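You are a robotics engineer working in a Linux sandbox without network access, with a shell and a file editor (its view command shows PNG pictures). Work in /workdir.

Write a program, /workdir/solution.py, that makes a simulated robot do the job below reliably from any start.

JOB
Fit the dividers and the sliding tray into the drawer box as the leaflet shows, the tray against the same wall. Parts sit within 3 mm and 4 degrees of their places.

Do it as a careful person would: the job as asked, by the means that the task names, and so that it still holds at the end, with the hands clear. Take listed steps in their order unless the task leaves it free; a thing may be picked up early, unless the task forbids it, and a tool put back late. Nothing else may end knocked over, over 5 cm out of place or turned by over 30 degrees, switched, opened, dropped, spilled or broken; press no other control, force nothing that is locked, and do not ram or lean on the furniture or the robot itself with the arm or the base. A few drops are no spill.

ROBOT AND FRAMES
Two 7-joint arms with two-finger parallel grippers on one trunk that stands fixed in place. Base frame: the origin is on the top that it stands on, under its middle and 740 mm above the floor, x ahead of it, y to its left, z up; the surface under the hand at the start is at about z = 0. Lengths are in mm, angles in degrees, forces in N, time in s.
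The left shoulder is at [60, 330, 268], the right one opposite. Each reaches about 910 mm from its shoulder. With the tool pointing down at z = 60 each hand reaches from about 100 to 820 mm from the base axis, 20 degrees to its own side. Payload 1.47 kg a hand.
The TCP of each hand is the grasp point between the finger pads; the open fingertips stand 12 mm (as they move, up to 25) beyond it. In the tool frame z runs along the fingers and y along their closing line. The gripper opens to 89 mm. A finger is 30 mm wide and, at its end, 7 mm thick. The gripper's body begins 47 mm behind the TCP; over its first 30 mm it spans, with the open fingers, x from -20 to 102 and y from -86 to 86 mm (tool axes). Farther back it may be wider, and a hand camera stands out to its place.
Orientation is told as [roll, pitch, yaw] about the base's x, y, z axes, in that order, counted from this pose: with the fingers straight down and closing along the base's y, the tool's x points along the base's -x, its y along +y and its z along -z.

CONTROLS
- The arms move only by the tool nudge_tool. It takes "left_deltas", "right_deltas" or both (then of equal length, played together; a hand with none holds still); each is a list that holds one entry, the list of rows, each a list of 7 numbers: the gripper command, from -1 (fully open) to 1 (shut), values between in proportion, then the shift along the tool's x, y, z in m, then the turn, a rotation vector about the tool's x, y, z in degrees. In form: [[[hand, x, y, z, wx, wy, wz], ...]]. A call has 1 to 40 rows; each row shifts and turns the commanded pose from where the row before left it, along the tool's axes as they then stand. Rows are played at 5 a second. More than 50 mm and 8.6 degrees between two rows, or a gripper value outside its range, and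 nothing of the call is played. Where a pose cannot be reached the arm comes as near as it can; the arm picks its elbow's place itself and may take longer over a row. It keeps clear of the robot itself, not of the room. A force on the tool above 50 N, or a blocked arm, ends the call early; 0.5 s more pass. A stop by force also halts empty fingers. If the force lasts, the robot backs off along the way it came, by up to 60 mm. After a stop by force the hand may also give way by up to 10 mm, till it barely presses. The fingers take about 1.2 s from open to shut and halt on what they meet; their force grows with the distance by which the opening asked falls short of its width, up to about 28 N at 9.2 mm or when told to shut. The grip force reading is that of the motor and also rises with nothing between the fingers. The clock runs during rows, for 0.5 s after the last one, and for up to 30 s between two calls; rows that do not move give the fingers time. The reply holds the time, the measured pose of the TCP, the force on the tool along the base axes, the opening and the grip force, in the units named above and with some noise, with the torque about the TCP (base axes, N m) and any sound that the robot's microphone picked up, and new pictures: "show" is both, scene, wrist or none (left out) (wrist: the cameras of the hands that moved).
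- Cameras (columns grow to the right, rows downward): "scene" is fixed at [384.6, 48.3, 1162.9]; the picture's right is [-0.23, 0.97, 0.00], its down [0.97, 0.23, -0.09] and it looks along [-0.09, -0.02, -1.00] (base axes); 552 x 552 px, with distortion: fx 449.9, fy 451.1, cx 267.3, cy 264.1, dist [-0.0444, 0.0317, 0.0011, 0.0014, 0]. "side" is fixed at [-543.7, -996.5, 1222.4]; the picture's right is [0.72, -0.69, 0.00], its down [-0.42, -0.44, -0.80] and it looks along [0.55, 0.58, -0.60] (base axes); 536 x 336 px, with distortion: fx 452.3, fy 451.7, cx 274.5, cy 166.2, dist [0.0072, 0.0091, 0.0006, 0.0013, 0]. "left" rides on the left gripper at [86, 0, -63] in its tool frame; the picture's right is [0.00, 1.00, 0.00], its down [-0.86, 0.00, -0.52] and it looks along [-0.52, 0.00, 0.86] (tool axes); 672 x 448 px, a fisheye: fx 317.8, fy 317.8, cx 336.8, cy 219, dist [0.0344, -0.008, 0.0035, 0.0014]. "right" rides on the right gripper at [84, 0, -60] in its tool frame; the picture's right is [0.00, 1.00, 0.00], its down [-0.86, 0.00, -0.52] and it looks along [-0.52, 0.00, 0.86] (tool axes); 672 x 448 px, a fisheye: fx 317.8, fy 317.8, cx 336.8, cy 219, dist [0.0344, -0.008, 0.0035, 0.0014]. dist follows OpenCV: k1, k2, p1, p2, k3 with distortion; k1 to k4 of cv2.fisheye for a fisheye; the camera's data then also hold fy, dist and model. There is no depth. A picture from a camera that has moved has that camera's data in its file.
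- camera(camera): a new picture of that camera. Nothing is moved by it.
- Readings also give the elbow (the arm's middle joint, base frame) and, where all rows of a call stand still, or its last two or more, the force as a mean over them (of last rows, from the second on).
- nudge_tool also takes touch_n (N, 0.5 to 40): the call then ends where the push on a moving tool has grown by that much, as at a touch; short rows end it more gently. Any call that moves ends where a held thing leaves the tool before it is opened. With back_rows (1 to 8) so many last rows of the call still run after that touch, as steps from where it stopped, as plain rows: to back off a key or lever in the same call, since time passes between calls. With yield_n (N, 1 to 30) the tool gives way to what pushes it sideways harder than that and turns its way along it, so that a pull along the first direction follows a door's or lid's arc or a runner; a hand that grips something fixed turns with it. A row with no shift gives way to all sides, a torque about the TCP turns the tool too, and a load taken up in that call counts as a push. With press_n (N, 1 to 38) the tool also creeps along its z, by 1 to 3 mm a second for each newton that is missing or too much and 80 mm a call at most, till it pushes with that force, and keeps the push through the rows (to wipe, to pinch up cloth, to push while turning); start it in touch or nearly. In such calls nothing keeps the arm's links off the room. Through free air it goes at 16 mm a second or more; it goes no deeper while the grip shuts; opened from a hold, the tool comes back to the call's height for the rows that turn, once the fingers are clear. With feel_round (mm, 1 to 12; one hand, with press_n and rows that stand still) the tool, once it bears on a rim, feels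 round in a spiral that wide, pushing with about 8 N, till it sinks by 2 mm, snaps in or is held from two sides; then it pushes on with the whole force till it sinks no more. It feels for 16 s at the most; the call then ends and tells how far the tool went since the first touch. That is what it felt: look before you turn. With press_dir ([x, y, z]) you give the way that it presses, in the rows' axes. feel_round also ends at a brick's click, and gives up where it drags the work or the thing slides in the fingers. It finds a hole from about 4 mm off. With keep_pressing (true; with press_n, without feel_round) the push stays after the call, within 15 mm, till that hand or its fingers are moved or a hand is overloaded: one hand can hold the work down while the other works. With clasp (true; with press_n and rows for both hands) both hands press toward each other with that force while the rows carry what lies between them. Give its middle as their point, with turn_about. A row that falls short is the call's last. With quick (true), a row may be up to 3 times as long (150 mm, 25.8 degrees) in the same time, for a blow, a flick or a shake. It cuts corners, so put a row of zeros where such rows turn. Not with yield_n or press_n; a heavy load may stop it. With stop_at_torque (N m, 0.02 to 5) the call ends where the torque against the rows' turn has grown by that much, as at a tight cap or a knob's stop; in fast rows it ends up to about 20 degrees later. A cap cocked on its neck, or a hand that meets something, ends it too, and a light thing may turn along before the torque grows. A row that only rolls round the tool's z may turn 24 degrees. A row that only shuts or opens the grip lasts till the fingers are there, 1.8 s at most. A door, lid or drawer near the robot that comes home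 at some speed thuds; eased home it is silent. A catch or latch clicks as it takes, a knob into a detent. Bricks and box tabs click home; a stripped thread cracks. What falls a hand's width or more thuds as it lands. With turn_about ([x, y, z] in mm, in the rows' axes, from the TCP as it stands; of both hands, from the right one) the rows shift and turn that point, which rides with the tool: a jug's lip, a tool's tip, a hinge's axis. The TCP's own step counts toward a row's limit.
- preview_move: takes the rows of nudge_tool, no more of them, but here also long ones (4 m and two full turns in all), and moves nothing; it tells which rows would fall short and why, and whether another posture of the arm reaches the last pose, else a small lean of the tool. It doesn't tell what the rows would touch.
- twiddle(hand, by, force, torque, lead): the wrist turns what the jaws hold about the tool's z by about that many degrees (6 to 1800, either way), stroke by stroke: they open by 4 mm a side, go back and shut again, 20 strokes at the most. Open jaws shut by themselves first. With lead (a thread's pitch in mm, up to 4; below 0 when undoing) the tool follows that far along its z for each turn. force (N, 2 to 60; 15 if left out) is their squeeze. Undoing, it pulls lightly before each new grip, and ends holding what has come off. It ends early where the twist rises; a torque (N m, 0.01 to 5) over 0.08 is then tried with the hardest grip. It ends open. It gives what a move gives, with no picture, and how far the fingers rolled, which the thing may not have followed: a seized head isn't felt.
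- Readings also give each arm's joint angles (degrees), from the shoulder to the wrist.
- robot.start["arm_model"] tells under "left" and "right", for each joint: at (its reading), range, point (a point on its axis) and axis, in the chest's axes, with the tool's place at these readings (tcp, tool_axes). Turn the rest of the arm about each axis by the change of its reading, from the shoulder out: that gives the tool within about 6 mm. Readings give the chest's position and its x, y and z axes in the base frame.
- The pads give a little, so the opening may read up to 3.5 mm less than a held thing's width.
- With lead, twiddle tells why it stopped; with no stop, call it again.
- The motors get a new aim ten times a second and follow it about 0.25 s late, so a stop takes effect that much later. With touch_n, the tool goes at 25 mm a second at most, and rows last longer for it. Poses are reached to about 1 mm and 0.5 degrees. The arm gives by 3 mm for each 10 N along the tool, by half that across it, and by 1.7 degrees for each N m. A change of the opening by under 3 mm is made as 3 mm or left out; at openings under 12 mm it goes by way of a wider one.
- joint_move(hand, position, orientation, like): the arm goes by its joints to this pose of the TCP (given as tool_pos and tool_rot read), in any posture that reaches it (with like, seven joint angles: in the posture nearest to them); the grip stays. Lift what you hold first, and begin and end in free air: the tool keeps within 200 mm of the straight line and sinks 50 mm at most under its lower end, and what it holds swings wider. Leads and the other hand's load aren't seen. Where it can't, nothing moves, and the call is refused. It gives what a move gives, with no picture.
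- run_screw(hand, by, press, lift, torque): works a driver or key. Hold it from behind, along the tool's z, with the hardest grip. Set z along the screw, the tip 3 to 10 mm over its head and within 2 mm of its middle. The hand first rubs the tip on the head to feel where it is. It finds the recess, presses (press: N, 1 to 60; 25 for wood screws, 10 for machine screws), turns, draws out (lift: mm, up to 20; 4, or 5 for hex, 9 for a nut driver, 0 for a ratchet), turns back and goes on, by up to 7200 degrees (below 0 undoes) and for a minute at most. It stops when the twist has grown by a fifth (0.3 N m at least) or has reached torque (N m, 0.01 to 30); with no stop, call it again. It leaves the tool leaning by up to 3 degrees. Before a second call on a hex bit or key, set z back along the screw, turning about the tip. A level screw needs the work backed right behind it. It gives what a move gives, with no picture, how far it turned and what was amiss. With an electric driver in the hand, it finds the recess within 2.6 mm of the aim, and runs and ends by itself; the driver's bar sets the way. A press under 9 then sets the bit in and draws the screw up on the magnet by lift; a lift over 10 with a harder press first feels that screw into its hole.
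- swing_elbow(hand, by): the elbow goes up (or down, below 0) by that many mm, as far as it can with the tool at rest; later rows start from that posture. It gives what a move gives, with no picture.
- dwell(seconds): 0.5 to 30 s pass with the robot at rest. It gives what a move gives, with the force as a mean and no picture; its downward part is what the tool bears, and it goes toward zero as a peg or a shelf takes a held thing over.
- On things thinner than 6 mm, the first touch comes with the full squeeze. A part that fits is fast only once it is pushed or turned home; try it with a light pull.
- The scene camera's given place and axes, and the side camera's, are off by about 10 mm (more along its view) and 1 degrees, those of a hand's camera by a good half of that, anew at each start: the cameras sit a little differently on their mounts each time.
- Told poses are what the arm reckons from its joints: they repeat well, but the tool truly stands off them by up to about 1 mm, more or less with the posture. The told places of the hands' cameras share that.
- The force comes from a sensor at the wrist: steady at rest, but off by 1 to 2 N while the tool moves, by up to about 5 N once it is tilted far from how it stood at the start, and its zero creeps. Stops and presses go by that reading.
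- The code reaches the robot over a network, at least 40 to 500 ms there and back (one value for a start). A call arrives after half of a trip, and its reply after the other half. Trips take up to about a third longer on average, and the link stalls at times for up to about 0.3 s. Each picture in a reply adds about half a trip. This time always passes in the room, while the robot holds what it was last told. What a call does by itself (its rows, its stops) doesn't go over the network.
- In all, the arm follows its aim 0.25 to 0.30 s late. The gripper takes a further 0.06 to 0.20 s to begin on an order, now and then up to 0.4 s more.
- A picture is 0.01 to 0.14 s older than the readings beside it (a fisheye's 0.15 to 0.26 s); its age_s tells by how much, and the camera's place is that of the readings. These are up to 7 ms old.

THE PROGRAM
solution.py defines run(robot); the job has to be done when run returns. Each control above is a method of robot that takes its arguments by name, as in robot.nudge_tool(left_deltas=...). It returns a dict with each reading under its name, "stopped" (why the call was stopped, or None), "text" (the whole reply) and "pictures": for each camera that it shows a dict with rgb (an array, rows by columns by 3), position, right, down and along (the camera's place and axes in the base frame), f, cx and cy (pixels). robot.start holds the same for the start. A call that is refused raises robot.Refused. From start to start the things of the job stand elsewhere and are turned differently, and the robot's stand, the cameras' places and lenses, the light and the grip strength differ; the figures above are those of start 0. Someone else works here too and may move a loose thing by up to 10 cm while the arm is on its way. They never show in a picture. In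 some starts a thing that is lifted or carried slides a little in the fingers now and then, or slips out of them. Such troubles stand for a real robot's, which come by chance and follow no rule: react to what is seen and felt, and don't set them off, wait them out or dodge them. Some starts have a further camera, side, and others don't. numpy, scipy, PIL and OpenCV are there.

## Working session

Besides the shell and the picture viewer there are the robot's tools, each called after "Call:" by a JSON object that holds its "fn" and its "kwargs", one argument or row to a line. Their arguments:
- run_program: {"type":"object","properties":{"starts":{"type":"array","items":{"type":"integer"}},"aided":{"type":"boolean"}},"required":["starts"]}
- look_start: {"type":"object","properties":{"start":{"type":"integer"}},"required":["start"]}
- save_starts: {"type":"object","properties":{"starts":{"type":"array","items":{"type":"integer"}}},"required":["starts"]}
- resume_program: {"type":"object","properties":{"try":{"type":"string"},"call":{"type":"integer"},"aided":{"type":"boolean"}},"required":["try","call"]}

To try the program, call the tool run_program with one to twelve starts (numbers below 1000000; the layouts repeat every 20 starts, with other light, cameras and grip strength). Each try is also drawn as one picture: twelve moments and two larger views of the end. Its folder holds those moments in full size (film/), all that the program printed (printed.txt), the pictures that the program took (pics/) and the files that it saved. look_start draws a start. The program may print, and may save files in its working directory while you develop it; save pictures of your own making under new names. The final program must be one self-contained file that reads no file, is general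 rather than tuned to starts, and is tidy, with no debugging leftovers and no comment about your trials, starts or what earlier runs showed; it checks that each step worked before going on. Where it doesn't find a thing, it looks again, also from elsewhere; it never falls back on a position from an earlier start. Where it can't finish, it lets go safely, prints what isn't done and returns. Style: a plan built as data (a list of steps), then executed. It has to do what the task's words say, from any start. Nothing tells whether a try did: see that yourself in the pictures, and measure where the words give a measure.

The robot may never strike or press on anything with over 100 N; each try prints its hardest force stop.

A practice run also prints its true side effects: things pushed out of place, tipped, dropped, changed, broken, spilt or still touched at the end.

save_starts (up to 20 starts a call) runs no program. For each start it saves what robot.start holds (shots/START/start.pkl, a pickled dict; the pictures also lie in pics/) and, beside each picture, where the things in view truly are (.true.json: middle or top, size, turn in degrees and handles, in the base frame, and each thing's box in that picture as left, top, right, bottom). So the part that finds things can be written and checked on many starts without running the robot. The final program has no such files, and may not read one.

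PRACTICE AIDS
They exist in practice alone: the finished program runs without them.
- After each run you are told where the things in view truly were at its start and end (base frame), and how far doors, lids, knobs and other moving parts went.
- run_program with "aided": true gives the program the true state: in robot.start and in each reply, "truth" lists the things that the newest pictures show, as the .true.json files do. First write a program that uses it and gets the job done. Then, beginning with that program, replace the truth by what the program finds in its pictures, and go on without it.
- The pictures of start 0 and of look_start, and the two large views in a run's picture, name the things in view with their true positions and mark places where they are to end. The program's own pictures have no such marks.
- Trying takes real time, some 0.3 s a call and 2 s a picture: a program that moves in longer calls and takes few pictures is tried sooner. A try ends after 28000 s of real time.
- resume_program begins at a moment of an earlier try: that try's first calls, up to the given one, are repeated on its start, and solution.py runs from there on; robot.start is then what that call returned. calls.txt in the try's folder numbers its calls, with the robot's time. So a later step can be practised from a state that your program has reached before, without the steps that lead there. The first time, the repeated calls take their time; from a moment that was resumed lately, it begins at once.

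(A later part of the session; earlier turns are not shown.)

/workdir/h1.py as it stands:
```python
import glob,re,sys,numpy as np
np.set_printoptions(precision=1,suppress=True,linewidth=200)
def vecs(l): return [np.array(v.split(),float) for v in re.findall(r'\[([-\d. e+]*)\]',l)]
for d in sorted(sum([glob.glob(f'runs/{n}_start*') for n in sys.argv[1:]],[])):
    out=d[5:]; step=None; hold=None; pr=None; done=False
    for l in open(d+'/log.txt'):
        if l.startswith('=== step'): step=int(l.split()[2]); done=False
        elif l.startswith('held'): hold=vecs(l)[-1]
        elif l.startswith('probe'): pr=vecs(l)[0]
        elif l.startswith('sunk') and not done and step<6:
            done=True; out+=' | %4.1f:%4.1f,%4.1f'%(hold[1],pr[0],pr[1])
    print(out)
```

```bash
cd /workdir && cat src/d_loose.py src/e_grips.py && cat summ.py && ls runs | tail -30
```

```text
# ---------------------------------------------------------------- vision for parts in any attitude

class Solid:
    """Points on all edges of a part, each with its edge's direction and the normals of its two faces."""

    def __init__(self, part):
        x, y, h, edges = part.length / 2, part.width / 2, part.height, []
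        ex, ey, ez = np.eye(3)
        slots, slotted = {LONG: (CROSS_GROOVES, 0.0), CROSS: (LONG_GROOVES, -h)}.get(part, ((), None))
        for s in (1, -1):
            for z, up in ((0.0, ez), (-h, -ez)):
                edges += [((a, s * y, z), (b, s * y, z), s * ey, up) for a, b in spans(x, slots if z == slotted else (), 4)]
                edges += [((s * x, -y, z), (s * x, y, z), s * ex, up)]
            edges += [((k * x, s * y, 0), (k * x, s * y, -h), s * ey, k * ex) for k in (1, -1)]
            edges += [((at + k, s * y, slotted), (at + k, s * y, -h / 2), s * ey, s * ey) for at in slots for k in (-3.3, 3.3)]
            if part is TRAY:
                xi, yi = x - TRAY_END, y - TRAY_SIDE
                edges += [((-xi, s * yi, 0), (xi, s * yi, 0), ez, ez), ((s * xi, -yi, 0), (s * xi, yi, 0), ez, ez)]
        rows = []
        for a, b, *faces in edges:
            way = np.subtract(b, a, dtype=float)
            length = np.linalg.norm(way)
            count = int(np.ceil(length / (part.length / 14 if way[0] else max(h, part.width) / 6)))
            rows += [(a + way * (i + 0.5) / count, way / length, *faces) for i in range(count)]
        self.points, self.along, *self.faces = (np.float32(column) for column in zip(*rows))
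        self.lengthwise = self.along[:, 0] != 0


class Chart:
    """A view redrawn as if its camera looked straight down, so that straight edges are straight."""
    CELL, HALF, BINS = 0.6, 270.0, 16
    LAYERS = np.float32([[1, 0, -2.5], [0, 0, 2.5], [0, 1, 0]])  # red, blue, and green against red

    def __init__(self, view, centre, world):
        self.eye, self.corner = np.float32(view.place()), np.float32([*centre[:2] - self.HALF, 50])
        steps = np.arange(self.CELL, 2 * self.HALF, 3 * self.CELL)
        grid = self.corner + np.stack(np.broadcast_arrays(steps[None], steps[:, None], 0.0), -1)
        pixels = np.float32(view.project(grid))
        self.cover = np.float32(np.where(view.shows(pixels), self._known_heights(grid, world), np.inf)).repeat(3, 0).repeat(3, 1)
        self.rgb = cv2.remap(view.rgb, cv2.resize(pixels, None, fx=3, fy=3), None, cv2.INTER_CUBIC).clip(0, 255)
        finder = cv2.createLineSegmentDetector(cv2.LSD_REFINE_ADV, scale=0.7, quant=1.0)
        layers = (self.rgb @ self.LAYERS + np.float32([0, 0, 190])).clip(0, 255).astype(np.uint8)
        ends = np.concatenate([finder.detect(layer)[0] for layer in cv2.split(layers)]).reshape(-1, 2, 2) + 0.2
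        self.rgb = self.rgb.round().astype(np.uint8)
        way = ends[:, 1] - ends[:, 0]
        self.rays = np.concatenate([ends * self.CELL, np.zeros((len(ends), 2, 1))], -1) + self.corner - self.eye
        self.lengths = np.linalg.norm(way, axis=1) * self.CELL * (self.cover[self.cells(self.eye + self.rays.mean(1))] < np.inf)
        heading = np.arctan2(way[:, 1], way[:, 0]) * self.BINS / np.pi
        self.distance = np.empty((self.BINS, *self.cover.shape), np.uint8)  # to an edge of each heading, in 0.1 mm
        for k in range(self.BINS):
            drawn = np.ones(self.cover.shape, np.uint8)
            cv2.polylines(drawn, np.int32(ends[np.abs(fold(heading - k, self.BINS)) < 0.9] * 16), False, 0, shift=4)
            self.distance[k] = cv2.convertScaleAbs(cv2.distanceTransform(drawn, cv2.DIST_L2, 3), alpha=10 * self.CELL)

    def _known_heights(self, grid, world):
        """The heights at which the rays through the grid first meet something that is known to be there."""
        rays, heights = grid - self.eye + 1e-6, np.full(grid.shape[:2], -4.0)
        for middle, half in world:
            sides = (np.multiply.outer((1, -1), half + 1.5) - to_local(middle, self.eye))[:, None, None] / (rays @ axes(middle[3:]))
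            enter, leave = sides.min(0).max(-1), sides.max(0).min(-1)
            height = self.eye[2] + enter * rays[..., 2] - 4 * (middle[2] + half[2] < 25)
            heights = np.where(enter < leave, np.maximum(heights, height), heights)
        return heights

    def cells(self, points):
        rays = points - self.eye
        spots = (self.eye[:2] - self.corner[:2] + rays[..., :2] * ((self.corner[2] - self.eye[2]) / np.minimum(rays[..., 2:], -1))) / self.CELL
        index = np.clip(spots + 0.5, 0, len(self.cover) - 1).astype(np.int32)
        return index[..., 1], index[..., 0]

    def support(self, points, along, blur):
        """How well edges through these points lie on edges of the picture, and whether they are in view."""
        cells, rays = self.cells(points), points - self.eye
        way = along[..., :2] - rays[..., :2] * (along[..., 2:] / np.minimum(rays[..., 2:], -1))
        heading = np.round(np.arctan2(way[..., 1], way[..., 0]) * (self.BINS / np.pi)).astype(np.int32) % self.BINS
        return 1 / (1 + (self.distance[(heading, *cells)] * np.float32(0.1 / blur)) ** 2), points[..., 2] > self.cover[cells]


def straight_edges(charts, shortest, longest):
    """Both ends of the straight edges in space that the charts agree on, the best first."""
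    rays, found, weights = [chart.rays[chart.lengths > shortest] for chart in charts], [], []
    for i, j in zip(*np.triu_indices(len(charts), 1)):
        planes = [unit(np.cross(rays[k][:, 0], rays[k][:, 1])) for k in (i, j)]
        base = charts[j].eye - charts[i].eye
        with np.errstate(all="ignore"):
            first = rays[i][:, None] * ((planes[1] @ base)[:, None] / np.einsum("aek,bk->abe", rays[i], planes[1]))[..., None]
            second = base + rays[j] * (-(planes[0] @ base)[:, None, None] / np.einsum("bek,ak->abe", rays[j], planes[0]))[..., None]
            along = unit(first[:, :, 1] - first[:, :, 0])
            ranges = np.sort([np.einsum("abek,abk->abe", ends - first[:, :, :1], along) for ends in (first, second)])
            low, high = ranges[..., 0].max(0), ranges[..., 1].min(0)
            ends = charts[i].eye + first[:, :, :1] + np.stack([low, high], -1)[..., None] * along[:, :, None]
            ends = ends[(high - low > shortest) & (high - low < longest) & (np.abs(planes[0] @ planes[1].T) < 0.99)
                        & (np.abs(along[..., 2]) < 0.998) & (np.abs(ends[..., 2] - 80) < 85).all(-1)]
        for some in np.array_split(np.float32(ends), 8):
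            way = some[:, 1:] - some[:, :1]
            points = some[:, :1] + np.linspace(0, 1, 12, dtype=np.float32)[:, None] * way
            votes = sum(np.prod(chart.support(points, way, 1.0), 0).mean(1) for chart in charts)
            found.append(some[votes > 1.6])
            weights.append((votes * np.linalg.norm(way[:, 0], axis=1) ** 0.3)[votes > 1.6])
    ends, kept = np.concatenate(found, dtype=float)[np.argsort(-np.concatenate(weights))], []
    while len(ends) and len(kept) < 250:
        kept.append(ends[0])
        way, offsets = ends[0, 1] - ends[0, 0], ends - ends[0].mean(0)
        ends = ends[(np.linalg.norm(np.cross(offsets, unit(way)), axis=-1).max(1) > 3)
                    | (np.abs(offsets.mean(1) @ unit(way)) > np.linalg.norm(way) / 2)]
    return np.array(kept).reshape(-1, 2, 3)


def backing(charts, solid, turns, places, blur, stretch=1.0):
    """For poses of a solid: the share of its lengthwise and of its other edges in view that the charts show."""
    turns, places, local = np.float32(turns), np.float32(places), solid.points * np.float32([stretch, 1, 1])
    points, along = local @ turns.transpose(0, 2, 1) + places[:, None], solid.along @ turns.transpose(0, 2, 1)
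    hit, seen = 0.0, 0.0
    for chart in charts:
        eye = ((chart.eye - places)[:, None] @ turns)[:, 0]
        facing = np.maximum(*(eye @ face.T - (local * face).sum(1) for face in solid.faces)) > 0
        support, shown = chart.support(points, along, blur)
        hit, seen = hit + support * (shown & facing), seen + facing * (0.3 + 0.7 * shown)
    return [hit[:, kind].sum(1) / seen[:, kind].sum(1) for kind in (solid.lengthwise, ~solid.lengthwise)]


def boundedness(charts, solid, part, pose):
    """Less than 1 as far as the lengthwise edges run on beyond a part's ends, as those of the furniture do."""
    places = to_base(pose, [(s * (part.length / 2 + 22), 0, 0) for s in (1, -1)])
    return 1 - backing(charts, solid, [axes(pose[3:])] * 2, places, 1.0, 30 / part.length)[0].mean()


def woodenness(charts, part, pose):
    """The share of a part's broad faces in view that look like one plain piece of wood."""
    grid = np.array([(x, 0, z) for x in np.linspace(-0.43, 0.43, 12) * part.length for z in np.linspace(-0.8, -0.2, 5) * part.height])
    colours = []
    for chart in charts:
        eye = to_local(pose, chart.eye)
        points = to_base(pose, grid + (0, np.sign(eye[1]) * part.width / 2, 0))
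        cells = chart.cells(points)
        seen = (points[:, 2] > chart.cover[cells]) & (abs(eye[1]) - part.width / 2 > 0.2 * np.linalg.norm(eye))
        colours.append(np.log(chart.rgb[cells][seen] + 8.0))
    colours = np.concatenate(colours)
    if len(colours) < 20:
        return 0.0
    usual = np.median(colours, 0)
    odd = np.abs(np.diff(colours - usual) @ [[2, 1], [-1, 1]] / (0.12, 0.3)).max(1) > 1
    return np.mean(~odd & (colours[:, 0] > colours[:, 2] + 0.2) & (np.abs(colours - usual)[:, 0] < 0.45))


def polish(charts, solid, pose):
    """Shake a pose by less and less, keeping what fits the charts best."""
    rot, place = axes(pose[3:]), pose[:3]
    rng, size = np.random.default_rng(0), np.ptp(solid.points, axis=0)
    middle, spread = solid.points.mean(0), np.array([1, 1, 1, 115 / size[1:].max(), 115 / size[0], 115 / size[0]])
    for blur in np.geomspace(3, 0.5, 16):
        shakes = rng.normal(size=(120, 6)) * spread * blur * rng.uniform(0, 0.9, (120, 1))
        turns = rot @ turn(shakes[:, 3:])
        places = place + rot @ middle - turns @ middle + shakes[:, :3]
        score = np.sqrt(np.prod(backing(charts, solid, turns, places, blur), 0))
        best = shakes[np.argsort(-score)[:6]].mean(0)
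        rot, place = rot @ turn(best[3:]), place + rot @ (middle - turn(best[3:]) @ middle) + best[:3]
    return np.sqrt(np.prod(backing(charts, solid, [rot], [place], 1.0))), np.concatenate([place, angles_of(rot)])


def guesses(charts, solid, part):
    """Scores and poses of a part laid along each of the charts' straight edges."""
    half = np.array([0, part.width / 2, part.height / 2])
    rolls = turn(np.arange(0, 360, 150 / max(part.width, part.height))[:, None] * (1, 0, 0))
    corners, rolls = np.concatenate([rolls @ (half * (0, s, 1)) for s in (1, -1)]), np.concatenate([rolls, rolls])
    for a, b in straight_edges(charts, 30, part.length + 15):
        length, along = np.linalg.norm(b - a), unit(b - a)
        side = unit(np.cross(UP, along))
        frame = np.stack([along, side, np.cross(along, side)], 1)
        turns, middles = frame @ rolls, (a + b) / 2 + corners @ frame.T
        score = backing(charts, solid, turns, middles + turns[..., 2] * half[2], 1.5, length / part.length)[0]
        score[middles[:, 2] - np.abs(turns[:, 2]) @ half < -5] = 0
        reach = abs(part.length - length) / 2 + 4
        for _ in range(3):
            k = score.argmax()
            shifts = np.tile(middles[k] + np.arange(-reach, reach, 2.5)[:, None] * along, (2, 1))
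            flips = np.repeat([turns[k], turns[k] * (1, -1, -1)], len(shifts) // 2, 0)
            if part in (SHORT, TRAY):  # a tray divider has no top, and the tray is taken to lie open
                flips[flips[:, 2, 2] < (0 if part is SHORT else -0.3)] *= (1, -1, -1)
            places = shifts + flips[..., 2] * half[2]
            whole = np.prod(backing(charts, solid, flips, places, 2.0), 0)
            pose = np.concatenate([places[whole.argmax()], angles_of(flips[whole.argmax()])])
            yield whole.max() * boundedness(charts, solid, part, pose) ** 2, pose
            score[np.linalg.norm(middles - middles[k], axis=1) < 5] = 0


def middle_of(part, pose):
    return to_base(pose, -part.height / 2 * UP)


def stands_at(charts, part, pose):
    return backing(charts, Solid(part), [axes(pose[3:])], [pose[:3]], 1.5)[0][0] > (0.3 if part is SHORT else 0.65)


def find_loose(charts, part, world):
    """The score and pose of the likeliest part of a kind, in any attitude, that is not in the known world."""
    def buried(pose):
        return np.mean(clearance(to_base(pose, block(part, -2.9)), world) < 0)

    solid, tried, best = Solid(part), [], (0.0, None)
    for _, pose in sorted(guesses(charts, solid, part), key=lambda guess: -guess[0]):
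        if buried(pose) < 0.3 and all(np.linalg.norm(middle_of(part, pose) - middle) > 4 for middle in tried):
            tried.append(middle_of(part, pose))
            score, pose = polish(charts, solid, pose)
            score *= (1 - buried(pose)) * boundedness(charts, solid, part, pose)
            score *= 1 if part is TRAY else min(1, 0.4 + woodenness(charts, part, pose))
            best = max(best, (score, pose), key=lambda pair: pair[0])
        if len(tried) == 16:
            break
    return best


# ---------------------------------------------------------------- grips on parts in any attitude

KNUCKLES = 32.0
# side: where the part is taken; hold: the part's pose in the hand; spare: how much less deep will do
Grip = namedtuple("Grip", "side hand hold thickness opening spare plain")


def hand_shape(gap):
    """Points on the surface of a hand with this opening."""
    half, tip, knuckle = gap / 2, -fingertip(gap), 56 + 0.3 * gap
    corners = np.array([(half, 18), (half, tip), (half + 9, tip), (half + 17, -8), (half + 22, 18),
                        (half + 22, KNUCKLES), (knuckle, KNUCKLES), (knuckle, 77)])
    profile = np.concatenate([np.linspace(a, b, int(np.linalg.norm(b - a) / 5) + 2)[1:] for a, b in zip(corners, corners[1:])])
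    points = [(x * (20 if z > 20 else 15), s * y, z) for y, z in profile for s in (1, -1) for x in np.linspace(-1, 1, 5)]
    points += product(range(-104, 21, 8), range(-32, 33, 8), [46])
    points += [(48 * np.cos(a), 48 * np.sin(a), z) for a in np.arange(0, 6.2, 0.25) for z in (77, 120, 180, 250)]
    return np.array(points)


def has_room(hands, gap, world):
    shape = hand_shape(gap)
    return all(clearance(to_base(hand, shape), world).min() > 0.8 for hand in hands)


def way_in(hand):
    """The poses that a hand passes on its way to a grip, last first."""
    start = compose(hand, pose_of(z=45))
    return [hand, compose(hand, pose_of(z=20)), start, start + pose_of(z=30), start + pose_of(z=70)]


def top_grip(part, along, wall, depth, yaw):
    """The hand's pose on a part's top edge, or on the top of one of the tray's side walls."""
    return pose_of(along, wall * (TRAY.width - TRAY_SIDE) / 2 * (part is TRAY), fingertip(0) - depth, yaw=yaw)


def second_grip(part, hold):
    """Where the other hand can take a part that is held by its edges or upside down, if anywhere."""
    first = inverse(hold)
    forward = np.sign(axes(first[3:])[0, 0])
    for way, distance in ((forward, 58), (-forward, 145)):
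        if abs(first[0] + way * distance) < part.length / 2 - 3:
            return top_grip(part, first[0] + way * distance, np.sign(first[1]), 20, 90 + 90 * way)


def grips(part, pose, depth):
    """Ways to take a part, the plainest first; depth is how deep the top is best taken."""
    sides = [("top", 0, top_grip(part, 0, wall, fingertip(0), 0), (depth, 15, 9)) for wall in ((1, -1) if part is TRAY else (0,))]
    sides += [("edges", 2, pose_of(0, s * part.width / 2, -part.height / 2, -90 * s), (13, 5)) for s in (1, -1)]
    sides += [("bottom", 3, pose_of(z=-part.height, roll=180), (18, 9))] * (part is not TRAY)
    ways = []
    for side, cost, frame, depths in sides:
        thickness = part.height if side == "edges" else TRAY_SIDE if part is TRAY else part.width
        tilts = (0, -20, 20), ((0, -25, 25, -50, 50) if side == "top" else (0, -14, 14))
        for along, deep, yaw, roll, pitch in product(np.linspace(-0.5, 0.5, 17) * part.length, depths, (0, 180), *tilts):
            ways.append((cost + abs(along) / 60 + (depths[0] - deep) / 15 + abs(roll) / 12 + abs(pitch) / 15,
                         side, frame, thickness, along, min(deep, depths[0]), yaw, roll, pitch))
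    for _, side, frame, thickness, along, deep, yaw, roll, pitch in sorted(ways, key=lambda way: way[0]):
        pads, back = compose(frame, pose_of(along, 0, 4 - deep, pitch=pitch, yaw=yaw)), pose_of(z=fingertip(thickness) - 4)
        hand, hold = compose(pose, compose(compose(pads, pose_of(roll=roll)), back)), inverse(compose(pads, back))
        if lean(hand) < 52 and (side == "top" or second_grip(part, hold) is not None):
            plain = side == "top" and along == roll == pitch == 0 and lean(pose) < 3 and hold[1] < 1
            for opening in (thickness + 16, thickness + 8):
                yield Grip(side, hand, hold, thickness, opening, deep - (3 if side == "edges" else 7), plain)


def presses(part, pose):
    """Poses of the shut fingers on top of a part's middle, the plainest first."""
    section = to_base(pose, block(part)[6])
    spot = at_height(pose_of(*section[section[:, 2] > section[:, 2].max() - 4].mean(0), yaw=pose[5]), section[:, 2].max())
    return [compose(compose(spot, pose_of(y=aside, pitch=pitch, yaw=yaw)), pose_of(z=fingertip(0)))
            for pitch, aside, yaw in product((0, 10, -10, 20, -20), (0, 7, -7, 13, -13), (90, 270, 0, 180))]


def slides(part, pose, world):
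    """The free ways to slide a part across its length and then along it, the easiest first: two shifts each."""
    body, topples = to_base(pose, block(part, -2.0)), part is not TRAY and abs(fold(lean(pose), 180)) < 30
    ways = product((0, 14, -14, 21, -21, 28, -28, 42, -42, 56, -56, 80, -80), (0, 35, -35, 70, -70))
    for across, along in sorted(ways, key=lambda way: np.abs(way) @ (6 if topples else 1, 1))[1:]:
        corner, end = to_base(pose_of(yaw=pose[5]), [(0, across, 0), (along, across, 0)])
        passed = np.concatenate([np.linspace(0, corner, 20), np.linspace(corner, end, 20)])
        inside = (clearance(body + passed[:, None, None], world) < 0).sum((1, 2))
        if inside.max() == inside[0]:
            yield pose_of(*corner), pose_of(*end)
import sys,re,glob
for d in sorted(glob.glob(f'runs/{sys.argv[1]}_start*')):
    out=d.split('start')[1]+' '
    for l in open(d+'/log.txt'):
        w=l.split()
        if l.startswith('=== step'): out+=f' |{w[2]}:'
        elif l.startswith('SNAG'): out+='S'
        elif l.startswith('sunk'): out+='v%.0f'%float(w[1])
        elif l.startswith('pressed'): out+=' p%.0f'%float(w[1])
        elif l.startswith('TROUBLE'): out+=' T(%s)'%' '.join(w[-3:])
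        elif l.startswith('TRAY'): out+=' tray'+','.join(re.findall(r'\[(.*?)\]',l)[0].split()[:2])
        elif l.startswith('loose'): out+=' l%s'%w[1]
        elif l.startswith('LOOSE'): out+=' L%s'%w[1]+('(%.0f)'%float(w[w.index('lean')+1]) if 'lean' in w else '')
        elif l.startswith('taken'): out+=' '+w[1]
        elif l.startswith('grip None'): out+=' NOGRIP'
        elif l.startswith('handed'): out+=' HO'
        elif l.startswith('DRAG') or l.startswith('SEATED'): out+=' '+w[0]
        elif l.startswith('set down') and not out.endswith('sd'): out+=' sd'
        elif l.startswith('STIR'): out+='o' if float(w[1])<3 else 'O'
    print(re.sub(r'(v-?\d+){2,}(v-?\d+)',lambda m:'v..'+m.group(2)[1:],out)[:900])
017_start161
017_start162
017_start163
018_start157
019_start157
020_start157
021_start157
022_start164
022_start165
022_start166
022_start167
022_start168
022_start169
022_start170
022_start171
022_start172
022_start173
023_start164
024_start200
024_start201
024_start202
024_start203
024_start204
024_start205
024_start206
024_start207
024_start208
024_start209
024_start210
024_start211
```

```bash
cd /workdir && python3 summ.py 024; python3 h1.py 024; grep -n "=== step 1 " -A95 runs/024_start208/log.txt | cut -c1-230 | tail -75
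```

```text
200  |0:v50v0 p-0 |1:v..1 p0 |2:ov..0 p0 |3:v..0 p-0 |4:v..0 p0 |5:v0 p-0 |6:v1 tray0.23,-0.52 |7:v0 p-1 |8:v-0 p-1 |9:ov0 p-1 |10: tray0.35,-0.07
201  |0:ooOv..0 p-1 |1:oov..-0 p-1 |2:v..-0 p-1 |3:v-0 p-1 |4:v..-0 p-1 |5:v21v-0 p-1 |6:v0 tray0.39,-0.27 |7:v..4 p-0 |8:v0 p-1 |9:ov0 p-1 |10: tray1.07,-0.15
202  |0:v-0 p-1 |1:v..2 p-1 |2:v20v0 p-1 |3:v..11 p-0 |4:ov..-0 p-1 |5:ov..1 p-1 |6:v0 tray0.28,-0.14 |7:ov-0 p-1 |8:v0 p-1 |9: T(of the fingers)v-0 p-1 |10: tray0.46,0.09
203  |0:ov..-0 p-1 |1:ov..-0 p-0 |2:v21v0 p-0 |3:v10v0 p-1 |4:ov..0 p-1 |5:ov1 p-1 |6:v0 tray-0.95,-0.31 |7:v0 p-1 |8:v-0 p-1 |9:v0 p-1 |10: tray0.46,-0.2
204  |0:v..4 p-1 |1:v..0 p-1 |2:v..0 p-1 |3: T(of the fingers) l0.79 L0.80(90) edges HO sd l0.73 L0.69(0) topv..-1 p-1 |4:v..3 p-1 |5:v-0 p-1 |6:v0 tray-0.01,-0.19 |7:v-0 p-1 |8:v-0 p-1 |9:v-0 p-1 |10: tray1.02,0.47
205  |0:v..0 p-1 |1:v..-0 p-1 |2:v..-0 p-1 |3:v55v0 p-1 |4:v-0 p-1 |5:v-0 p-1 |6:v0 tray0.84,-0.1 |7:v0 p-1 |8:v-0 p-1 |9:ov-0 p-0 |10: tray1.22,0.06
206  |0:v..-0 p-1 |1:ov..0 p-1 |2:v-0 p-1 |3:v0 p-1 |4:v-0 p-1 |5: T(of the fingers) T(hand was stopped)ov20v1 p-1 |6:v0 tray0.68,-0.48 |7:v0 p-1 |8:v-0 p-1 |9:ov..3 p-1 |10: tray2.03,0.08 tray0.31,-0.03
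207  |0:ov..1 p-1 |1:ov..-0 p-1 |2:v0 p-1 |3:v..0 p-1 |4:v..0 p-1 |5:v-0 p-1 |6:v0 tray0.07,-1.47 |7:oov-0 p-1 |8:ov-0 p-1 |9:v-0 p-1 |10: tray0.78,0.12
208  |0:oov..3 p-0 |1:oOv..49 T(not go down) T(of the fingers) l0.61 L0.70(0) top T(where it was) sd l0.62 L0.63(0) top T(where it was) sd l0.58 L0.64(0) top T(where it was) sd l0.56 L0.68(0) top T(where it was) sd l0.57 L0.69(0) top T(where it was) sd l0.60 L0.63(1) top T(where it was) sd l0.54 L0.65(0) top T(where it was) sd l0.58 L0.64(1) top T(of the fingers) l0.56 L0.65(0) top T(where it was) sd
209  |0:oooOov29v0 p-2 |1:oOSov..-0 p-2 |2:v20v-1 p-2 |3:v-0 p-2 |4:v-0 p-2 |5:v1 p-2 |6:v0 tray-0.13,-0.14 |7:ov-0 p-1 |8:v0 p-1 |9:v-0 p-1 |10: tray0.49,-0.06
210  |0:v..2 p-0 |1:v..5 p-0 |2:v..0 p0 |3:v0 p-0 |4:v..-0 p-0 |5:v..0 p-0 |6:v0 tray-0.11,-0.38 |7:v..3 p-0 |8:v-0 p-1 |9:v..3 p-0 |10: tray1.05,-0.1
211  |0:ov..-0 p-0 |1:oOov..0 p-1 |2:v..0 p-0 |3:v0 p-1 |4:v..0 p-0 |5:v20v-0 p-0 |6:oooOooooOS T(not go in) sd l0.78 L0.74(1) topv-0 tray0.19,-0.08 |7:v0 p-1 |8:v0 p-1 |9:ov-0 p-1 |10: tray1.13,-0.07
024_start200 |  0.1: 0.5,-3.2 |  0.0:-0.6,-1.9 |  0.2: 5.4, 0.9 |  0.3:-0.4, 2.9 |  0.3:-0.1, 2.6 |  0.1: 0.0, 0.3
024_start201 |  0.6: 0.4, 5.5 |  0.6: 0.6, 5.3 |  0.8:-0.0, 3.6 |  0.5:-0.3, 0.3 |  0.4: 0.3, 2.6 |  0.6:-0.1, 0.2
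024_start202 | -0.8: 0.1, 0.0 | -0.6: 0.1,-0.5 | -0.3: 0.2,-0.1 | -0.5:-0.0,-0.1 | -1.2:-0.4,-2.4 | -0.9: 0.2, 0.3
024_start203 | -0.8: 0.7,-3.2 | -0.6: 0.9,-3.0 | -0.3:-0.1, 0.6 | -0.8:-0.2,-1.0 | -0.7: 5.7,-2.4 | -0.6: 0.2,-0.1
024_start204 |  0.6:-0.3, 3.2 |  0.7: 0.6, 3.8 |  0.9: 0.5, 1.8 |  0.6:-0.4,-3.1 |  0.3:-0.0,-0.4 |  0.6:-0.2, 0.5
024_start205 |  0.8: 0.0, 0.6 |  0.7: 0.1, 2.8 |  0.9: 0.2, 2.7 |  1.1:-0.5, 2.4 |  0.7:-0.2, 2.1 |  0.9:-0.2,-0.3
024_start206 |  0.3: 0.0, 3.8 |  0.2: 0.6, 4.8 |  0.1: 0.1, 0.3 |  0.2:-0.5,-0.4 |  0.3: 0.3,-0.4 |  0.2: 0.5, 0.1
024_start207 |  0.5: 0.7, 3.7 |  0.5: 0.3, 4.6 |  0.3:-0.0, 0.1 |  0.5:-0.0, 0.9 |  0.4:-0.7, 2.9 |  0.1: 0.1, 0.0
024_start208 |  1.4: 2.8, 5.0 |  1.4: 2.4, 3.2
024_start209 | -0.9: 0.4,-1.0 | -0.7:-0.3,-3.3 | -0.3: 0.2, 0.1 | -0.5: 0.1,-0.0 | -0.5: 0.2,-0.8 | -0.6:-0.2,-0.5
024_start210 | -0.5: 0.1,-3.1 | -0.3: 0.1, 0.2 | -0.4:-0.7, 5.5 | -0.6: 0.1,-0.1 | -0.4:-0.1, 0.7 | -0.3: 0.2, 0.6
024_start211 |  0.8:-1.0, 3.9 |  0.8: 0.2, 4.7 |  0.8:-0.3, 4.4 |  0.6:-0.1, 0.7 |  0.7: 0.1, 3.4 |  0.5: 0.2, 0.4
136-  . l [414.06 401.19 112.     0.     0.   179.95] err [ 0.24 -0.09 -0.1   0.   -0.1   0.05] f [ 0.1  0.  -0.7] [-0.01  0.02  0.  ] gap 20.00 t 137.20 PIC 
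137-close [370.93 399.66  57.     0.     0.   180.05] 1.00 1.00 [-0.25 -0.64  0.    0.    0.    0.1 ]
138-  . l [370.93 399.66  88.94   0.     0.   180.05] err [ 0.07 -0.46 -0.24  0.    0.    0.05] f [ 0.2  0.  -0.5] [-0.01  0.03  0.  ] gap 20.00 t 138.60  
139-  . l [370.97 399.43  60.06   0.     0.   180.07] err [ 0.03  0.37 -0.16  0.   -0.1  -0.07] f [ 0.1  0.2 -0.3] [-0.03  0.01  0.  ] gap 20.00 t 140.70  
140-  . l [370.98 399.62  59.98   0.    -0.05 180.04] err [ 0.32  0.68  0.02 -0.1   0.35 -0.04] f [ 0.   2.5 -0.6] [ 0.09  0.03 -0.01] gap 6.10 t 142.60 PIC 
141-held [370.93 398.9   57.     0.     0.   180.  ] 1.00 0.00 [ 0.   -0.76  0.    0.    0.   -0.05] [ 0.38  1.41 -3.    0.1  -0.3  -0.  ]
142-  . l [371.14 399.96  84.99  -0.05   0.12 180.02] err [ 0.16 -0.86  0.01  0.05  0.17 -0.02] f [-0.3 -0.3 -0.8] [ 0.05 -0.04 -0.01] gap 6.10 t 144.30  
143-  . l [371.22 399.53 182.22  -0.03   0.21 180.01] err [-0.72 -0.03 -0.32  0.12 -0.01 -0.01] f [-0.2  0.2 -1.5] [-0.03 -0.03 -0.01] gap 6.10 t 145.80  
144-  . l [422.29 -18.95 182.22  -0.1    0.3   90.17] err [ 0.31 -0.65 -0.22 -0.2   0.   -0.17] f [ 0.2 -0.2 -1.2] [ 0.02  0.03 -0.01] gap 6.10 t 149.90 PIC 
145-host box [382.46  21.72 103.61   0.     0.     0.1 ] 0.91 1.00 [ 1.69 -1.46 -0.39  0.    0.   -0.07]
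146-  . l [423.86  21.42 170.    -0.1    0.3   90.1 ] err [-0.36  0.08 -0.5   0.2  -0.1  -0.  ] f [-0.6 -0.3 -0.9] [ 0.05 -0.09 -0.01] gap 6.10 t 151.30  
147-offer [ 0.08  0.36 -0.5   0.2  -0.1  -0.  ]
148-  . l [423.86  21.42 152.5   -0.1    0.3   90.1 ] err [-0.26 -0.02 -0.6   0.2  -0.2  -0.  ] f [-0.1 -0.1 -0.9] [ 0.01 -0.02  0.  ] gap 6.10 t 153.00  
149-  . l [423.86  21.42 150.6   -0.1    0.3   90.1 ] err [-0.16 -0.52  0.9  -0.3   0.   -0.1 ] f [-0.1 -1.5  0.3] [ 0.03 -0.06 -0.04] gap 6.10 t 154.50  
150-probe [-1.21 -0.51  1.19] [ 0.05 -0.04 -0.03]
151-probe [-1.21 -0.51  1.19] [ 0.05 -0.04 -0.03]
152-  . l [423.86  21.42 149.    -0.1    0.3   90.1 ] err [ 0.34 -0.72  2.5  -0.3   0.   -0.1 ] f [-1.8 -1.3  4.8] [ 0.04  0.02 -0.01] gap 6.10 t 156.00  
153-probe [-1.03  1.16  5.7 ] [ 0.05 -0.04 -0.  ]
154-STIR 2.20 -0.50
155-  . l [424.03  21.06 150.25  -0.25   0.3   90.05] err [-0.23 -0.46  0.85  0.25  0.1  -0.15] f [-1.5 -1.7  3.5] [ 0.1   0.02 -0.15] gap 6.10 t 160.80  
156-probe [-1.43  0.9   4.39] [ 0.06 -0.12 -0.14]
157-STIR 3.40 -0.90
158-  . l [423.92  20.83 150.68  -0.13   0.35  89.98] err [-0.92  1.27 -1.68  0.43  0.15  0.12] f [-3.   1.6  0.5] [ 0.02  0.12 -0.11] gap 6.10 t 165.50  
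159-probe [1.89 2.4  1.4 ] [ 0.09  0.12 -0.1 ]
160-  . l [423.46  21.47 147.4    0.09   0.42  90.04] err [-0.66  0.83 -0.2   0.21  0.18  0.06] f [-3.2  2.2  1.5] [-0.06  0.09 -0.11] gap 6.10 t 167.00  
161-probe [2.48 2.61 2.41] [ 0.05  0.23 -0.1 ]
162-probe [2.48 2.61 2.41] [ 0.05  0.23 -0.1 ]
163-  . l [423.46  21.47 145.8    0.09   0.42  90.04] err [-0.56  0.53 -0.6   0.31  0.08  0.06] f [-4.2  2.8  1.8] [-0.04  0.2  -0.09] gap 6.10 t 168.50  
164-probe [3.08 3.61 2.7 ] [ 0.11  0.24 -0.08]
165-probe [3.08 3.61 2.7 ] [ 0.11  0.24 -0.08]
166-  . l [423.46  21.47 141.8    0.09   0.42  90.04] err [-0.46  0.33 -1.    0.11 -0.32 -0.04] f [-4.2  1.9  1.1] [ 0.03  0.13 -0.03] gap 6.10 t 170.00  
167-probe [2.2  3.61 1.99] [ 0.04  0.13 -0.02]
168-probe [2.2  3.61 1.99] [ 0.04  0.13 -0.02]
169-  . l [423.46  21.47 137.8    0.09   0.42  90.04] err [-0.56  0.23 -0.4   0.11 -0.32 -0.04] f [-3.8  2.1  0.6] [-0.01  0.17 -0.02] gap 6.10 t 171.50  
170-probe [2.4  3.21 1.49] [ 0.1   0.18 -0.01]
171-probe [2.4  3.21 1.49] [ 0.1   0.18 -0.01]
172-  . l [423.18  21.58  65.     0.14   0.26  90.02] err [-0.28  0.32 71.4  -0.04  0.14 -0.02] f [-2.5  1.2 -0.3] [0.02 0.11 0.  ] gap 6.10 t 172.60  stopped in row 2 (left hand): the force on the tool changed by as much as was a
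173-sunk 68.40
174-  . l [422.9  21.9 134.8   0.1   0.4  90. ] err [0.1 0.  1.3 0.1 0.  0.1] f [-6.5  3.5  2. ] [ 0.02  0.22 -0.15] gap 6.10 t 173.50  
175-  . l [422.95  21.9  135.45   0.15   0.4   90.05] err [-0.15  0.   -0.25  0.05  0.    0.15] f [-5.5  2.8  0.5] [ 0.04  0.25 -0.15] gap 6.10 t 178.20  
176-  . l [422.88  21.9   65.     0.18   0.4   90.12] err [-0.07  0.4  69.6  -0.38 -0.1   0.07] f [-2.7  1.4 -0.7] [ 0.11  0.06 -0.18] gap 6.10 t 179.30  stopped in row 2 (left hand): the force on the tool changed by as much as wa
177-sunk 66.60
178-  . l [422.8  22.3 133.   -0.2   0.3  90.2] err [0.2 0.1 1.1 0.4 0.2 0. ] f [-7.5  6.1  3.6] [-0.05  0.17 -0.19] gap 6.10 t 180.20  
179-  . l [422.9   22.35 133.55   0.     0.4   90.2 ] err [-0.1  -0.25 -0.45  0.1   0.    0.  ] f [-6.7  5.2  2.3] [ 0.06  0.19 -0.17] gap 6.10 t 184.90  
180-  . l [422.85  22.23  65.     0.05   0.4   90.2 ] err [-0.45  1.17 53.6   0.05  0.1   0.  ] f [ 0.6 -0.3 -6.7] [ 0.16 -0.02  0.02] gap 6.10 t 186.80  stopped in row 6 (left hand): the force on the tool changed by as much as wa
181-sunk 50.60
182-  . l [422.4  23.4 117.    0.1   0.5  90.2] err [ 0.  -0.1  1.9 -0.1  0.  -0.1] f [-0.5  0.1 -4.3] [ 0.14  0.   -0.03] gap 6.10 t 187.70  
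183-  . l [422.4   23.35 117.95   0.05   0.5   90.15] err [ 0.1  -0.35  1.15 -0.05 -0.1  -0.05] f [ 0.3 -0.3 -0.4] [ 0.17  0.02 -0.05] gap 6.10 t 192.50  
184-  . l [422.45  23.18  65.     0.03   0.45  90.12] err [ 0.05 -0.18 53.9  -0.03 -0.05 -0.03] f [ 0.6 -0.4 -0.3] [ 0.14  0.05 -0.06] gap 6.10 t 193.70  stopped in row 3 (left hand): the force on the tool changed by as much as wa
185-sunk 50.90
186-  . l [422.5  23.  117.3   0.    0.4  90.1] err [0.  0.  1.6 0.  0.  0. ] f [-0.4  0.2  2.1] [ 0.13  0.04 -0.06] gap 6.10 t 194.60  
187-  . l [422.5  23.  118.1   0.    0.4  90.1] err [-0.1  0.1 -0.2  0.   0.   0. ] f [ 1.  -1.3  0.2] [ 0.14 -0.02 -0.04] gap 6.10 t 199.30  
188-  . l [422.45  23.05  65.     0.     0.4   90.1 ] err [-0.05  0.15 52.4   0.    0.1   0.  ] f [ 0.6 -0.6 -0.9] [ 0.05 -0.04 -0.05] gap 6.10 t 200.60  stopped in row 3 (left hand): the force on the tool changed by as much as wa
189-sunk 49.40
190-TROUBLE the long divider does not go down
191-  . l [422.4  23.2 264.    0.    0.5  90.1] err [ 0.6 -0.8  1.1  0.   0.1  0.1] f [ 0.2 -0.4 -0.7] [0.05 0.02 0.  ] gap 0.00 t 202.50  stopped in row 5 (left hand): the held thing left the tool; the commanded pose is now the 
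192-TROUBLE the part slipped out of the fingers
193-  . l [423.   22.4 274.    0.    0.6  90.2] err [-0.3  0.1 -0.5  0.   0.   0. ] f [-0.4 -0.6 -0.3] [ 0.09 -0.07 -0.01] gap 0.00 t 203.40  
194-  . l [442.03 261.82 274.     0.     0.   180.1 ] err [ 0.27  0.28  0.3   0.2   0.   -0.2 ] f [ 0.1 -0.3 -0.7] [ 0.04  0.01 -0.01] gap 0.00 t 206.90 PIC 
195-  . l [441.82 381.82 274.     0.     0.   180.1 ] err [ 0.48 -0.02  0.5   0.1   0.    0.1 ] f [-0.2 -0.6 -0.4] [ 0.08 -0.03 -0.02] gap 0.00 t 208.80 PIC 
196-    long divider [349.92 364.56  56.1    0.     0.     0.02] 0.95 0.67 False False
197-    long divider [350.98 328.36  56.24   0.     0.    -0.02] 1.00 0.50 False False
198-    long divider [351.51 256.28  56.43   0.     0.     0.01] 0.90 0.67 False False
199-    long divider [351.16 220.16  56.28   0.     0.     0.06] 0.89 0.67 False False
200-    long divider [434.41 328.35  56.23   0.     0.    -0.01] 0.72 0.00 False False
201-    long divider [437.45 364.61  56.09   0.     0.     0.05] 0.71 0.00 False False
202-    long divider [447.91 220.13  56.06   0.     0.     0.01] 0.70 0.00 False False
203-    long divider [441.91 256.31  56.4    0.     0.    -0.02] 0.69 0.00 False False
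204-  . l [360.  -17.2 264.    0.    0.   90. ] err [ 0.3 -0.2 -1.3 -0.2  0.   0.1] f [-0.2 -0.4 -0.1] [ 0.05 -0.04  0.  ] gap 88.70 t 213.10 PIC 
205-  . l [390.   22.4 264.    0.    0.  180. ] err [-0.1  0.4 -0.6  0.1 -0.1 -0.2] f [ 0.  -0.4 -0.3] [ 0.05  0.01 -0.01] gap 88.70 t 216.70 PIC 
206-  . l [465.  -56.8 264.    0.    0.  180. ] err [-0.1 -0.3 -0.3 -0.4 -0.1  0.3] f [ 0.  -0.3 -0.5] [ 0.03  0.01 -0.01] gap 88.70 t 218.50 PIC 
207-  . l [465.  101.6 264.    0.    0.  180. ] err [-0.1 -0.1 -0.2  0.  -0.1 -0.2] f [ 0.2 -0.6 -0.5] [ 0.08  0.04 -0.01] gap 88.70 t 220.50 PIC 
208-  . l [430.  62. 264.   0.   0. 270.] err [ 0.2  0.3 -0.3  0.1 -0.1 -0.1] f [-0.2 -0.5 -0.5] [ 0.06 -0.02 -0.02] gap 88.70 t 224.10 PIC 
209-loose 0.61 [419.6   14.78  79.67   0.21   0.13  87.84] lean 0.24
210-  . l [360.   -14.37 194.     0.     0.    90.  ] err [ 0.1  -0.23  0.7   0.2   0.    0.3 ] f [-0.2 -0.2 -0.7] [ 0.02 -0.03 -0.02] gap 88.70 t 244.60 PIC 
```

```bash
cd /workdir && awk '/=== step 6/,/TROUBLE/' runs/024_start211/log.txt | cut -c1-200 | sed -n '/^close/,$p' | uniq; grep -n "TROUBLE" -B4 -A3 runs/024_start206/log.txt | cut -c1-260
```

```text
close [ 371.76 -220.25   48.08    0.      0.    179.85] 0.88 0.85 [ 0.08 -0.42  0.08  0.    0.    0.04]
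  . r [ 371.63 -268.25   79.89    0.      0.    179.85] err [-0.23  0.05  0.21  0.    0.   -0.05] f [ 0.2  0.4 -0.1] [-0.06  0.01  0.01] gap 21.60 t 491.60  
  . r [ 371.52 -268.23   48.79    0.      0.    179.82] err [ 0.48 -0.07 -0.19  0.    0.   -0.12] f [0.3 0.2 0.2] [-0.02  0.01  0.  ] gap 21.60 t 493.90  
  . r [ 371.76 -268.26   48.7     0.      0.    179.76] err [ 0.34 -0.04 -0.1   0.    0.   -0.06] f [0.4 0.2 0.1] [-0.03 -0.07  0.04] gap 8.00 t 495.80 PIC 
held [ 371.76 -220.23   48.      0.      0.    179.48] 0.88 0.00 [ 0.    0.02  0.    0.    0.   -0.37] [  0.59 -48.07  -0.6    0.     0.    -0.22]
  . r [ 371.93 -268.28   73.65    0.      0.    179.73] err [-0.33 -0.02 -0.15  0.2  -0.1  -0.03] f [ 0.3  0.2 -1.7] [-0.11  0.1   0.  ] gap 8.00 t 497.30  
  . r [ 371.76 -268.29  170.6     0.1    -0.05  179.72] err [-0.76  0.49  0.3   0.1  -0.15 -0.02] f [ 0.3  0.1 -1.8] [-0.1   0.11  0.01] gap 8.00 t 498.80  
  . r [404.99  65.76 170.6    0.     0.   180.1 ] err [-0.99 -0.26 -0.1  -0.1   0.1  -0.  ] f [ 0.4  0.1 -1.7] [-0.09  0.13  0.01] gap 8.00 t 502.30 PIC 
host box [382.6   25.73 104.18   0.     0.    -0.09] 1.00 1.00 [ 0.03 -0.06  0.18  0.    0.    0.03]
  . r [383.43  60.66 158.6    0.     0.   180.13] err [-0.23 -0.26 -0.4   0.1   0.1   0.07] f [ 0.2  0.2 -1.4] [-0.11  0.09  0.  ] gap 8.00 t 503.60  
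offer [ 0.23  0.26 -0.4   0.1   0.1   0.07]
  . r [383.43  60.66 141.1    0.     0.   180.13] err [-0.13 -0.36  0.2   0.    0.2   0.07] f [ 0.4  0.3 -0.9] [-0.02 -0.01  0.01] gap 8.00 t 505.30  
  . r [383.43  60.66 139.6    0.     0.   180.13] err [-0.33  0.64  0.8   0.    0.2  -0.03] f [-0.1 -0.1  0.7] [ 0.02 -0.14 -0.01] gap 8.00 t 506.80  
probe [0.29 0.3  2.1 ] [-0.04  0.24 -0.02]
STIR 2.20 -0.20
  . r [383.26  60.98 140.     0.     0.1  180.11] err [-0.16  0.42  0.    0.1  -0.2  -0.01] f [ 0.   0.4 -1. ] [-0.1   0.05  0.03] gap 8.00 t 511.40  
probe [ 0.2 -0.2  0.4] [0.02 0.05 0.02]
  . r [383.18  61.19 138.     0.05   0.   180.11] err [ 0.22  0.51  0.6  -0.05  0.4  -0.01] f [0.1 0.7 1.5] [-0.04 -0.25  0.04] gap 8.00 t 512.90  
probe [ 0.08 -0.5   2.9 ] [0.09 0.34 0.04]
STIR 2.20 -2.00
  . r [383.29  61.45 138.3    0.03   0.2  180.1 ] err [-0.39 -0.35 -0.7   0.08 -0.2  -0.  ] f [ 0.1 -0.2 -0.8] [-0.01  0.   -0.02] gap 8.00 t 517.60  
probe [0.1 0.4 0.6] [-0.09  0.09 -0.03]
  . r [383.1   61.27 136.4    0.06   0.1  180.1 ] err [ 0.2   0.03  0.4  -0.06  0.2  -0.  ] f [0.7 0.4 0.5] [ 0.03 -0.15  0.03] gap 8.00 t 519.20  
probe [-0.51 -0.2   1.9 ] [-0.04  0.22  0.05]
STIR 2.20 -3.80
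  . r [383.2   61.29 136.6    0.03   0.2  180.1 ] err [ 0.    0.41 -0.7  -0.03 -0.1  -0.  ] f [ 0.5  0.5 -0.3] [-0.03 -0.06  0.02] gap 8.00 t 523.80  
probe [-0.3 -0.3  1.1] [-0.02  0.14  0.03]
STIR 3.40 -4.70
  . r [383.2   61.49 136.25   0.02   0.15 180.1 ] err [-0.1  -0.29  0.15  0.08 -0.25 -0.  ] f [ 0.1  0.1 -1.1] [-0.05  0.05  0.03] gap 8.00 t 528.50  
probe [0.1 0.1 0.3] [-0.05  0.04  0.03]
  . r [383.15  61.35 134.8    0.06   0.03 180.1 ] err [ 0.05  0.05  0.4  -0.06  0.27 -0.  ] f [-0.3  0.1  0.8] [ 0.01 -0.17  0.  ] gap 8.00 t 530.00  
probe [0.49 0.1  2.2 ] [-0.02  0.28 -0.02]
STIR 2.20 -5.40
  . r [383.17  61.37 135.     0.03   0.16 180.1 ] err [-0.27  0.23 -0.5   0.07 -0.16 -0.  ] f [-0.1 -0.2 -0.5] [ 0.02 -0.03  0.01] gap 8.00 t 534.70  
probe [0.3 0.4 0.9] [-0.1   0.13 -0.  ]
  . r [383.04  61.49 133.2    0.06   0.08 180.1 ] err [-0.14  0.41  0.6  -0.06  0.22 -0.  ] f [0.5 0.5 0.7] [ 0.   -0.2   0.03] gap 8.00 t 536.20  
probe [-0.31 -0.3   2.1 ] [0.   0.28 0.04]
STIR 2.20 -6.80
  . r [382.97  61.69 133.5    0.03   0.19 180.1 ] err [ 0.33  0.01 -0.4  -0.03 -0.19 -0.  ] f [ 0.4  0.2 -0.5] [ 0.02 -0.03  0.01] gap 8.00 t 540.80  
probe [-0.2  0.   0.9] [-0.09  0.11  0.02]
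  . r [383.13  61.7  131.6    0.02   0.1  180.1 ] err [ 0.27 -0.1   0.7  -0.02  0.2  -0.  ] f [0.  0.1 1. ] [ 0.   -0.19  0.  ] gap 8.00 t 542.30  
probe [0.19 0.1  2.4 ] [ 0.    0.29 -0.01]
STIR 2.20 -8.30
  . r [383.27  61.65 131.95   0.01   0.2  180.1 ] err [-0.67  0.05 -0.25  0.09 -0.3  -0.  ] f [ 0.1  0.  -1.1] [-0.04  0.06  0.03] gap 8.00 t 547.00  
probe [0.1 0.2 0.3] [-0.06  0.03  0.03]
  . r [382.93  61.67 130.     0.05   0.05 180.1 ] err [ 0.27 -0.07  0.4  -0.05  0.35 -0.  ] f [-0.7  0.2  1.7] [ 0.   -0.22  0.02] gap 8.00 t 548.50  
probe [ 0.88 -0.    3.11] [ 0.04  0.34 -0.02]
STIR 2.20 -10.20
  . r [383.07  61.64 130.2    0.03   0.22 180.1 ] err [ 0.23  0.56 -0.7   0.07 -0.22 -0.  ] f [-0.4 -0.1 -0.3] [-0.03 -0.06  0.  ] gap 8.00 t 553.20  
probe [0.6 0.3 1.1] [-0.04  0.17 -0.03]
STIR 3.40 -11.10
  . r [383.18  61.92 129.85   0.06   0.11 180.1 ] err [ 0.12  0.28 -0.35  0.04 -0.11 -0.  ] f [ 0.3  0.1 -0.7] [ 0.01 -0.04 -0.01] gap 8.00 t 557.90  
probe [-0.1  0.1  0.7] [-0.09  0.13 -0.01]
SNAG sliding tray (0.0, 88.0, 0.0)
TROUBLE the sliding tray would not go in
344-  . l [371.55 220.9   71.91   0.     0.   180.06] err [ 0.05  0.1  -0.31  0.    0.    0.04] f [ 0.  -0.6  0. ] [0.09 0.   0.02] gap 13.90 t 365.60  
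345-  . l [371.58 220.95  71.76   0.     0.   180.08] err [ 0.02  0.05 -0.16  0.    0.    0.02] f [ 0.1 -0.8  0.2] [0.1  0.   0.01] gap 6.00 t 367.50 PIC 
346-held [371.61 220.91  57.     0.     0.   180.08] 1.00 0.00 [ 0.   -0.08  0.    0.    0.    0.05] [ -0.     0.09 -14.6    0.     0.    -0.02]
347-  . l [371.59 220.97  96.68   0.     0.   180.09] err [-0.29 -0.37 -0.08  0.    0.    0.01] f [-0.4  0.   0. ] [ 0.   -0.06  0.01] gap 0.00 t 369.50  
348:TROUBLE the part slipped out of the fingers
349-  . l [371.44 220.79 274.     0.     0.   180.1 ] err [  -0.24    0.51 -163.9     0.      0.      0.  ] f [-0.3 -0.3 -0.2] [ 0.05 -0.04  0.02] gap 0.00 t 370.50  stopped in row 1 (left hand): the held thing left the tool; the commanded pose is now the 
350:TROUBLE the left hand was stopped
351-  . l [371.2 221.3 274.    0.    0.  180.1] err [0.  0.5 0.1 0.  0.1 0. ] f [-0.4 -0.5  0.1] [ 0.07 -0.05  0.  ] gap 0.00 t 372.40  
352-  . l [442.3  263.51 274.     0.     0.   180.1 ] err [-0.2  -0.21  0.    0.    0.    0.  ] f [-0.3 -0.2  0. ] [ 0.03 -0.05  0.01] gap 0.00 t 374.30 PIC 
353-  . l [442.1  383.51 274.     0.     0.   180.1 ] err [ 0.2  -0.21 -0.1   0.    0.    0.  ] f [ 0.2 -0.2  0.2] [0.04 0.02 0.  ] gap 0.00 t 376.60 PIC 
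```

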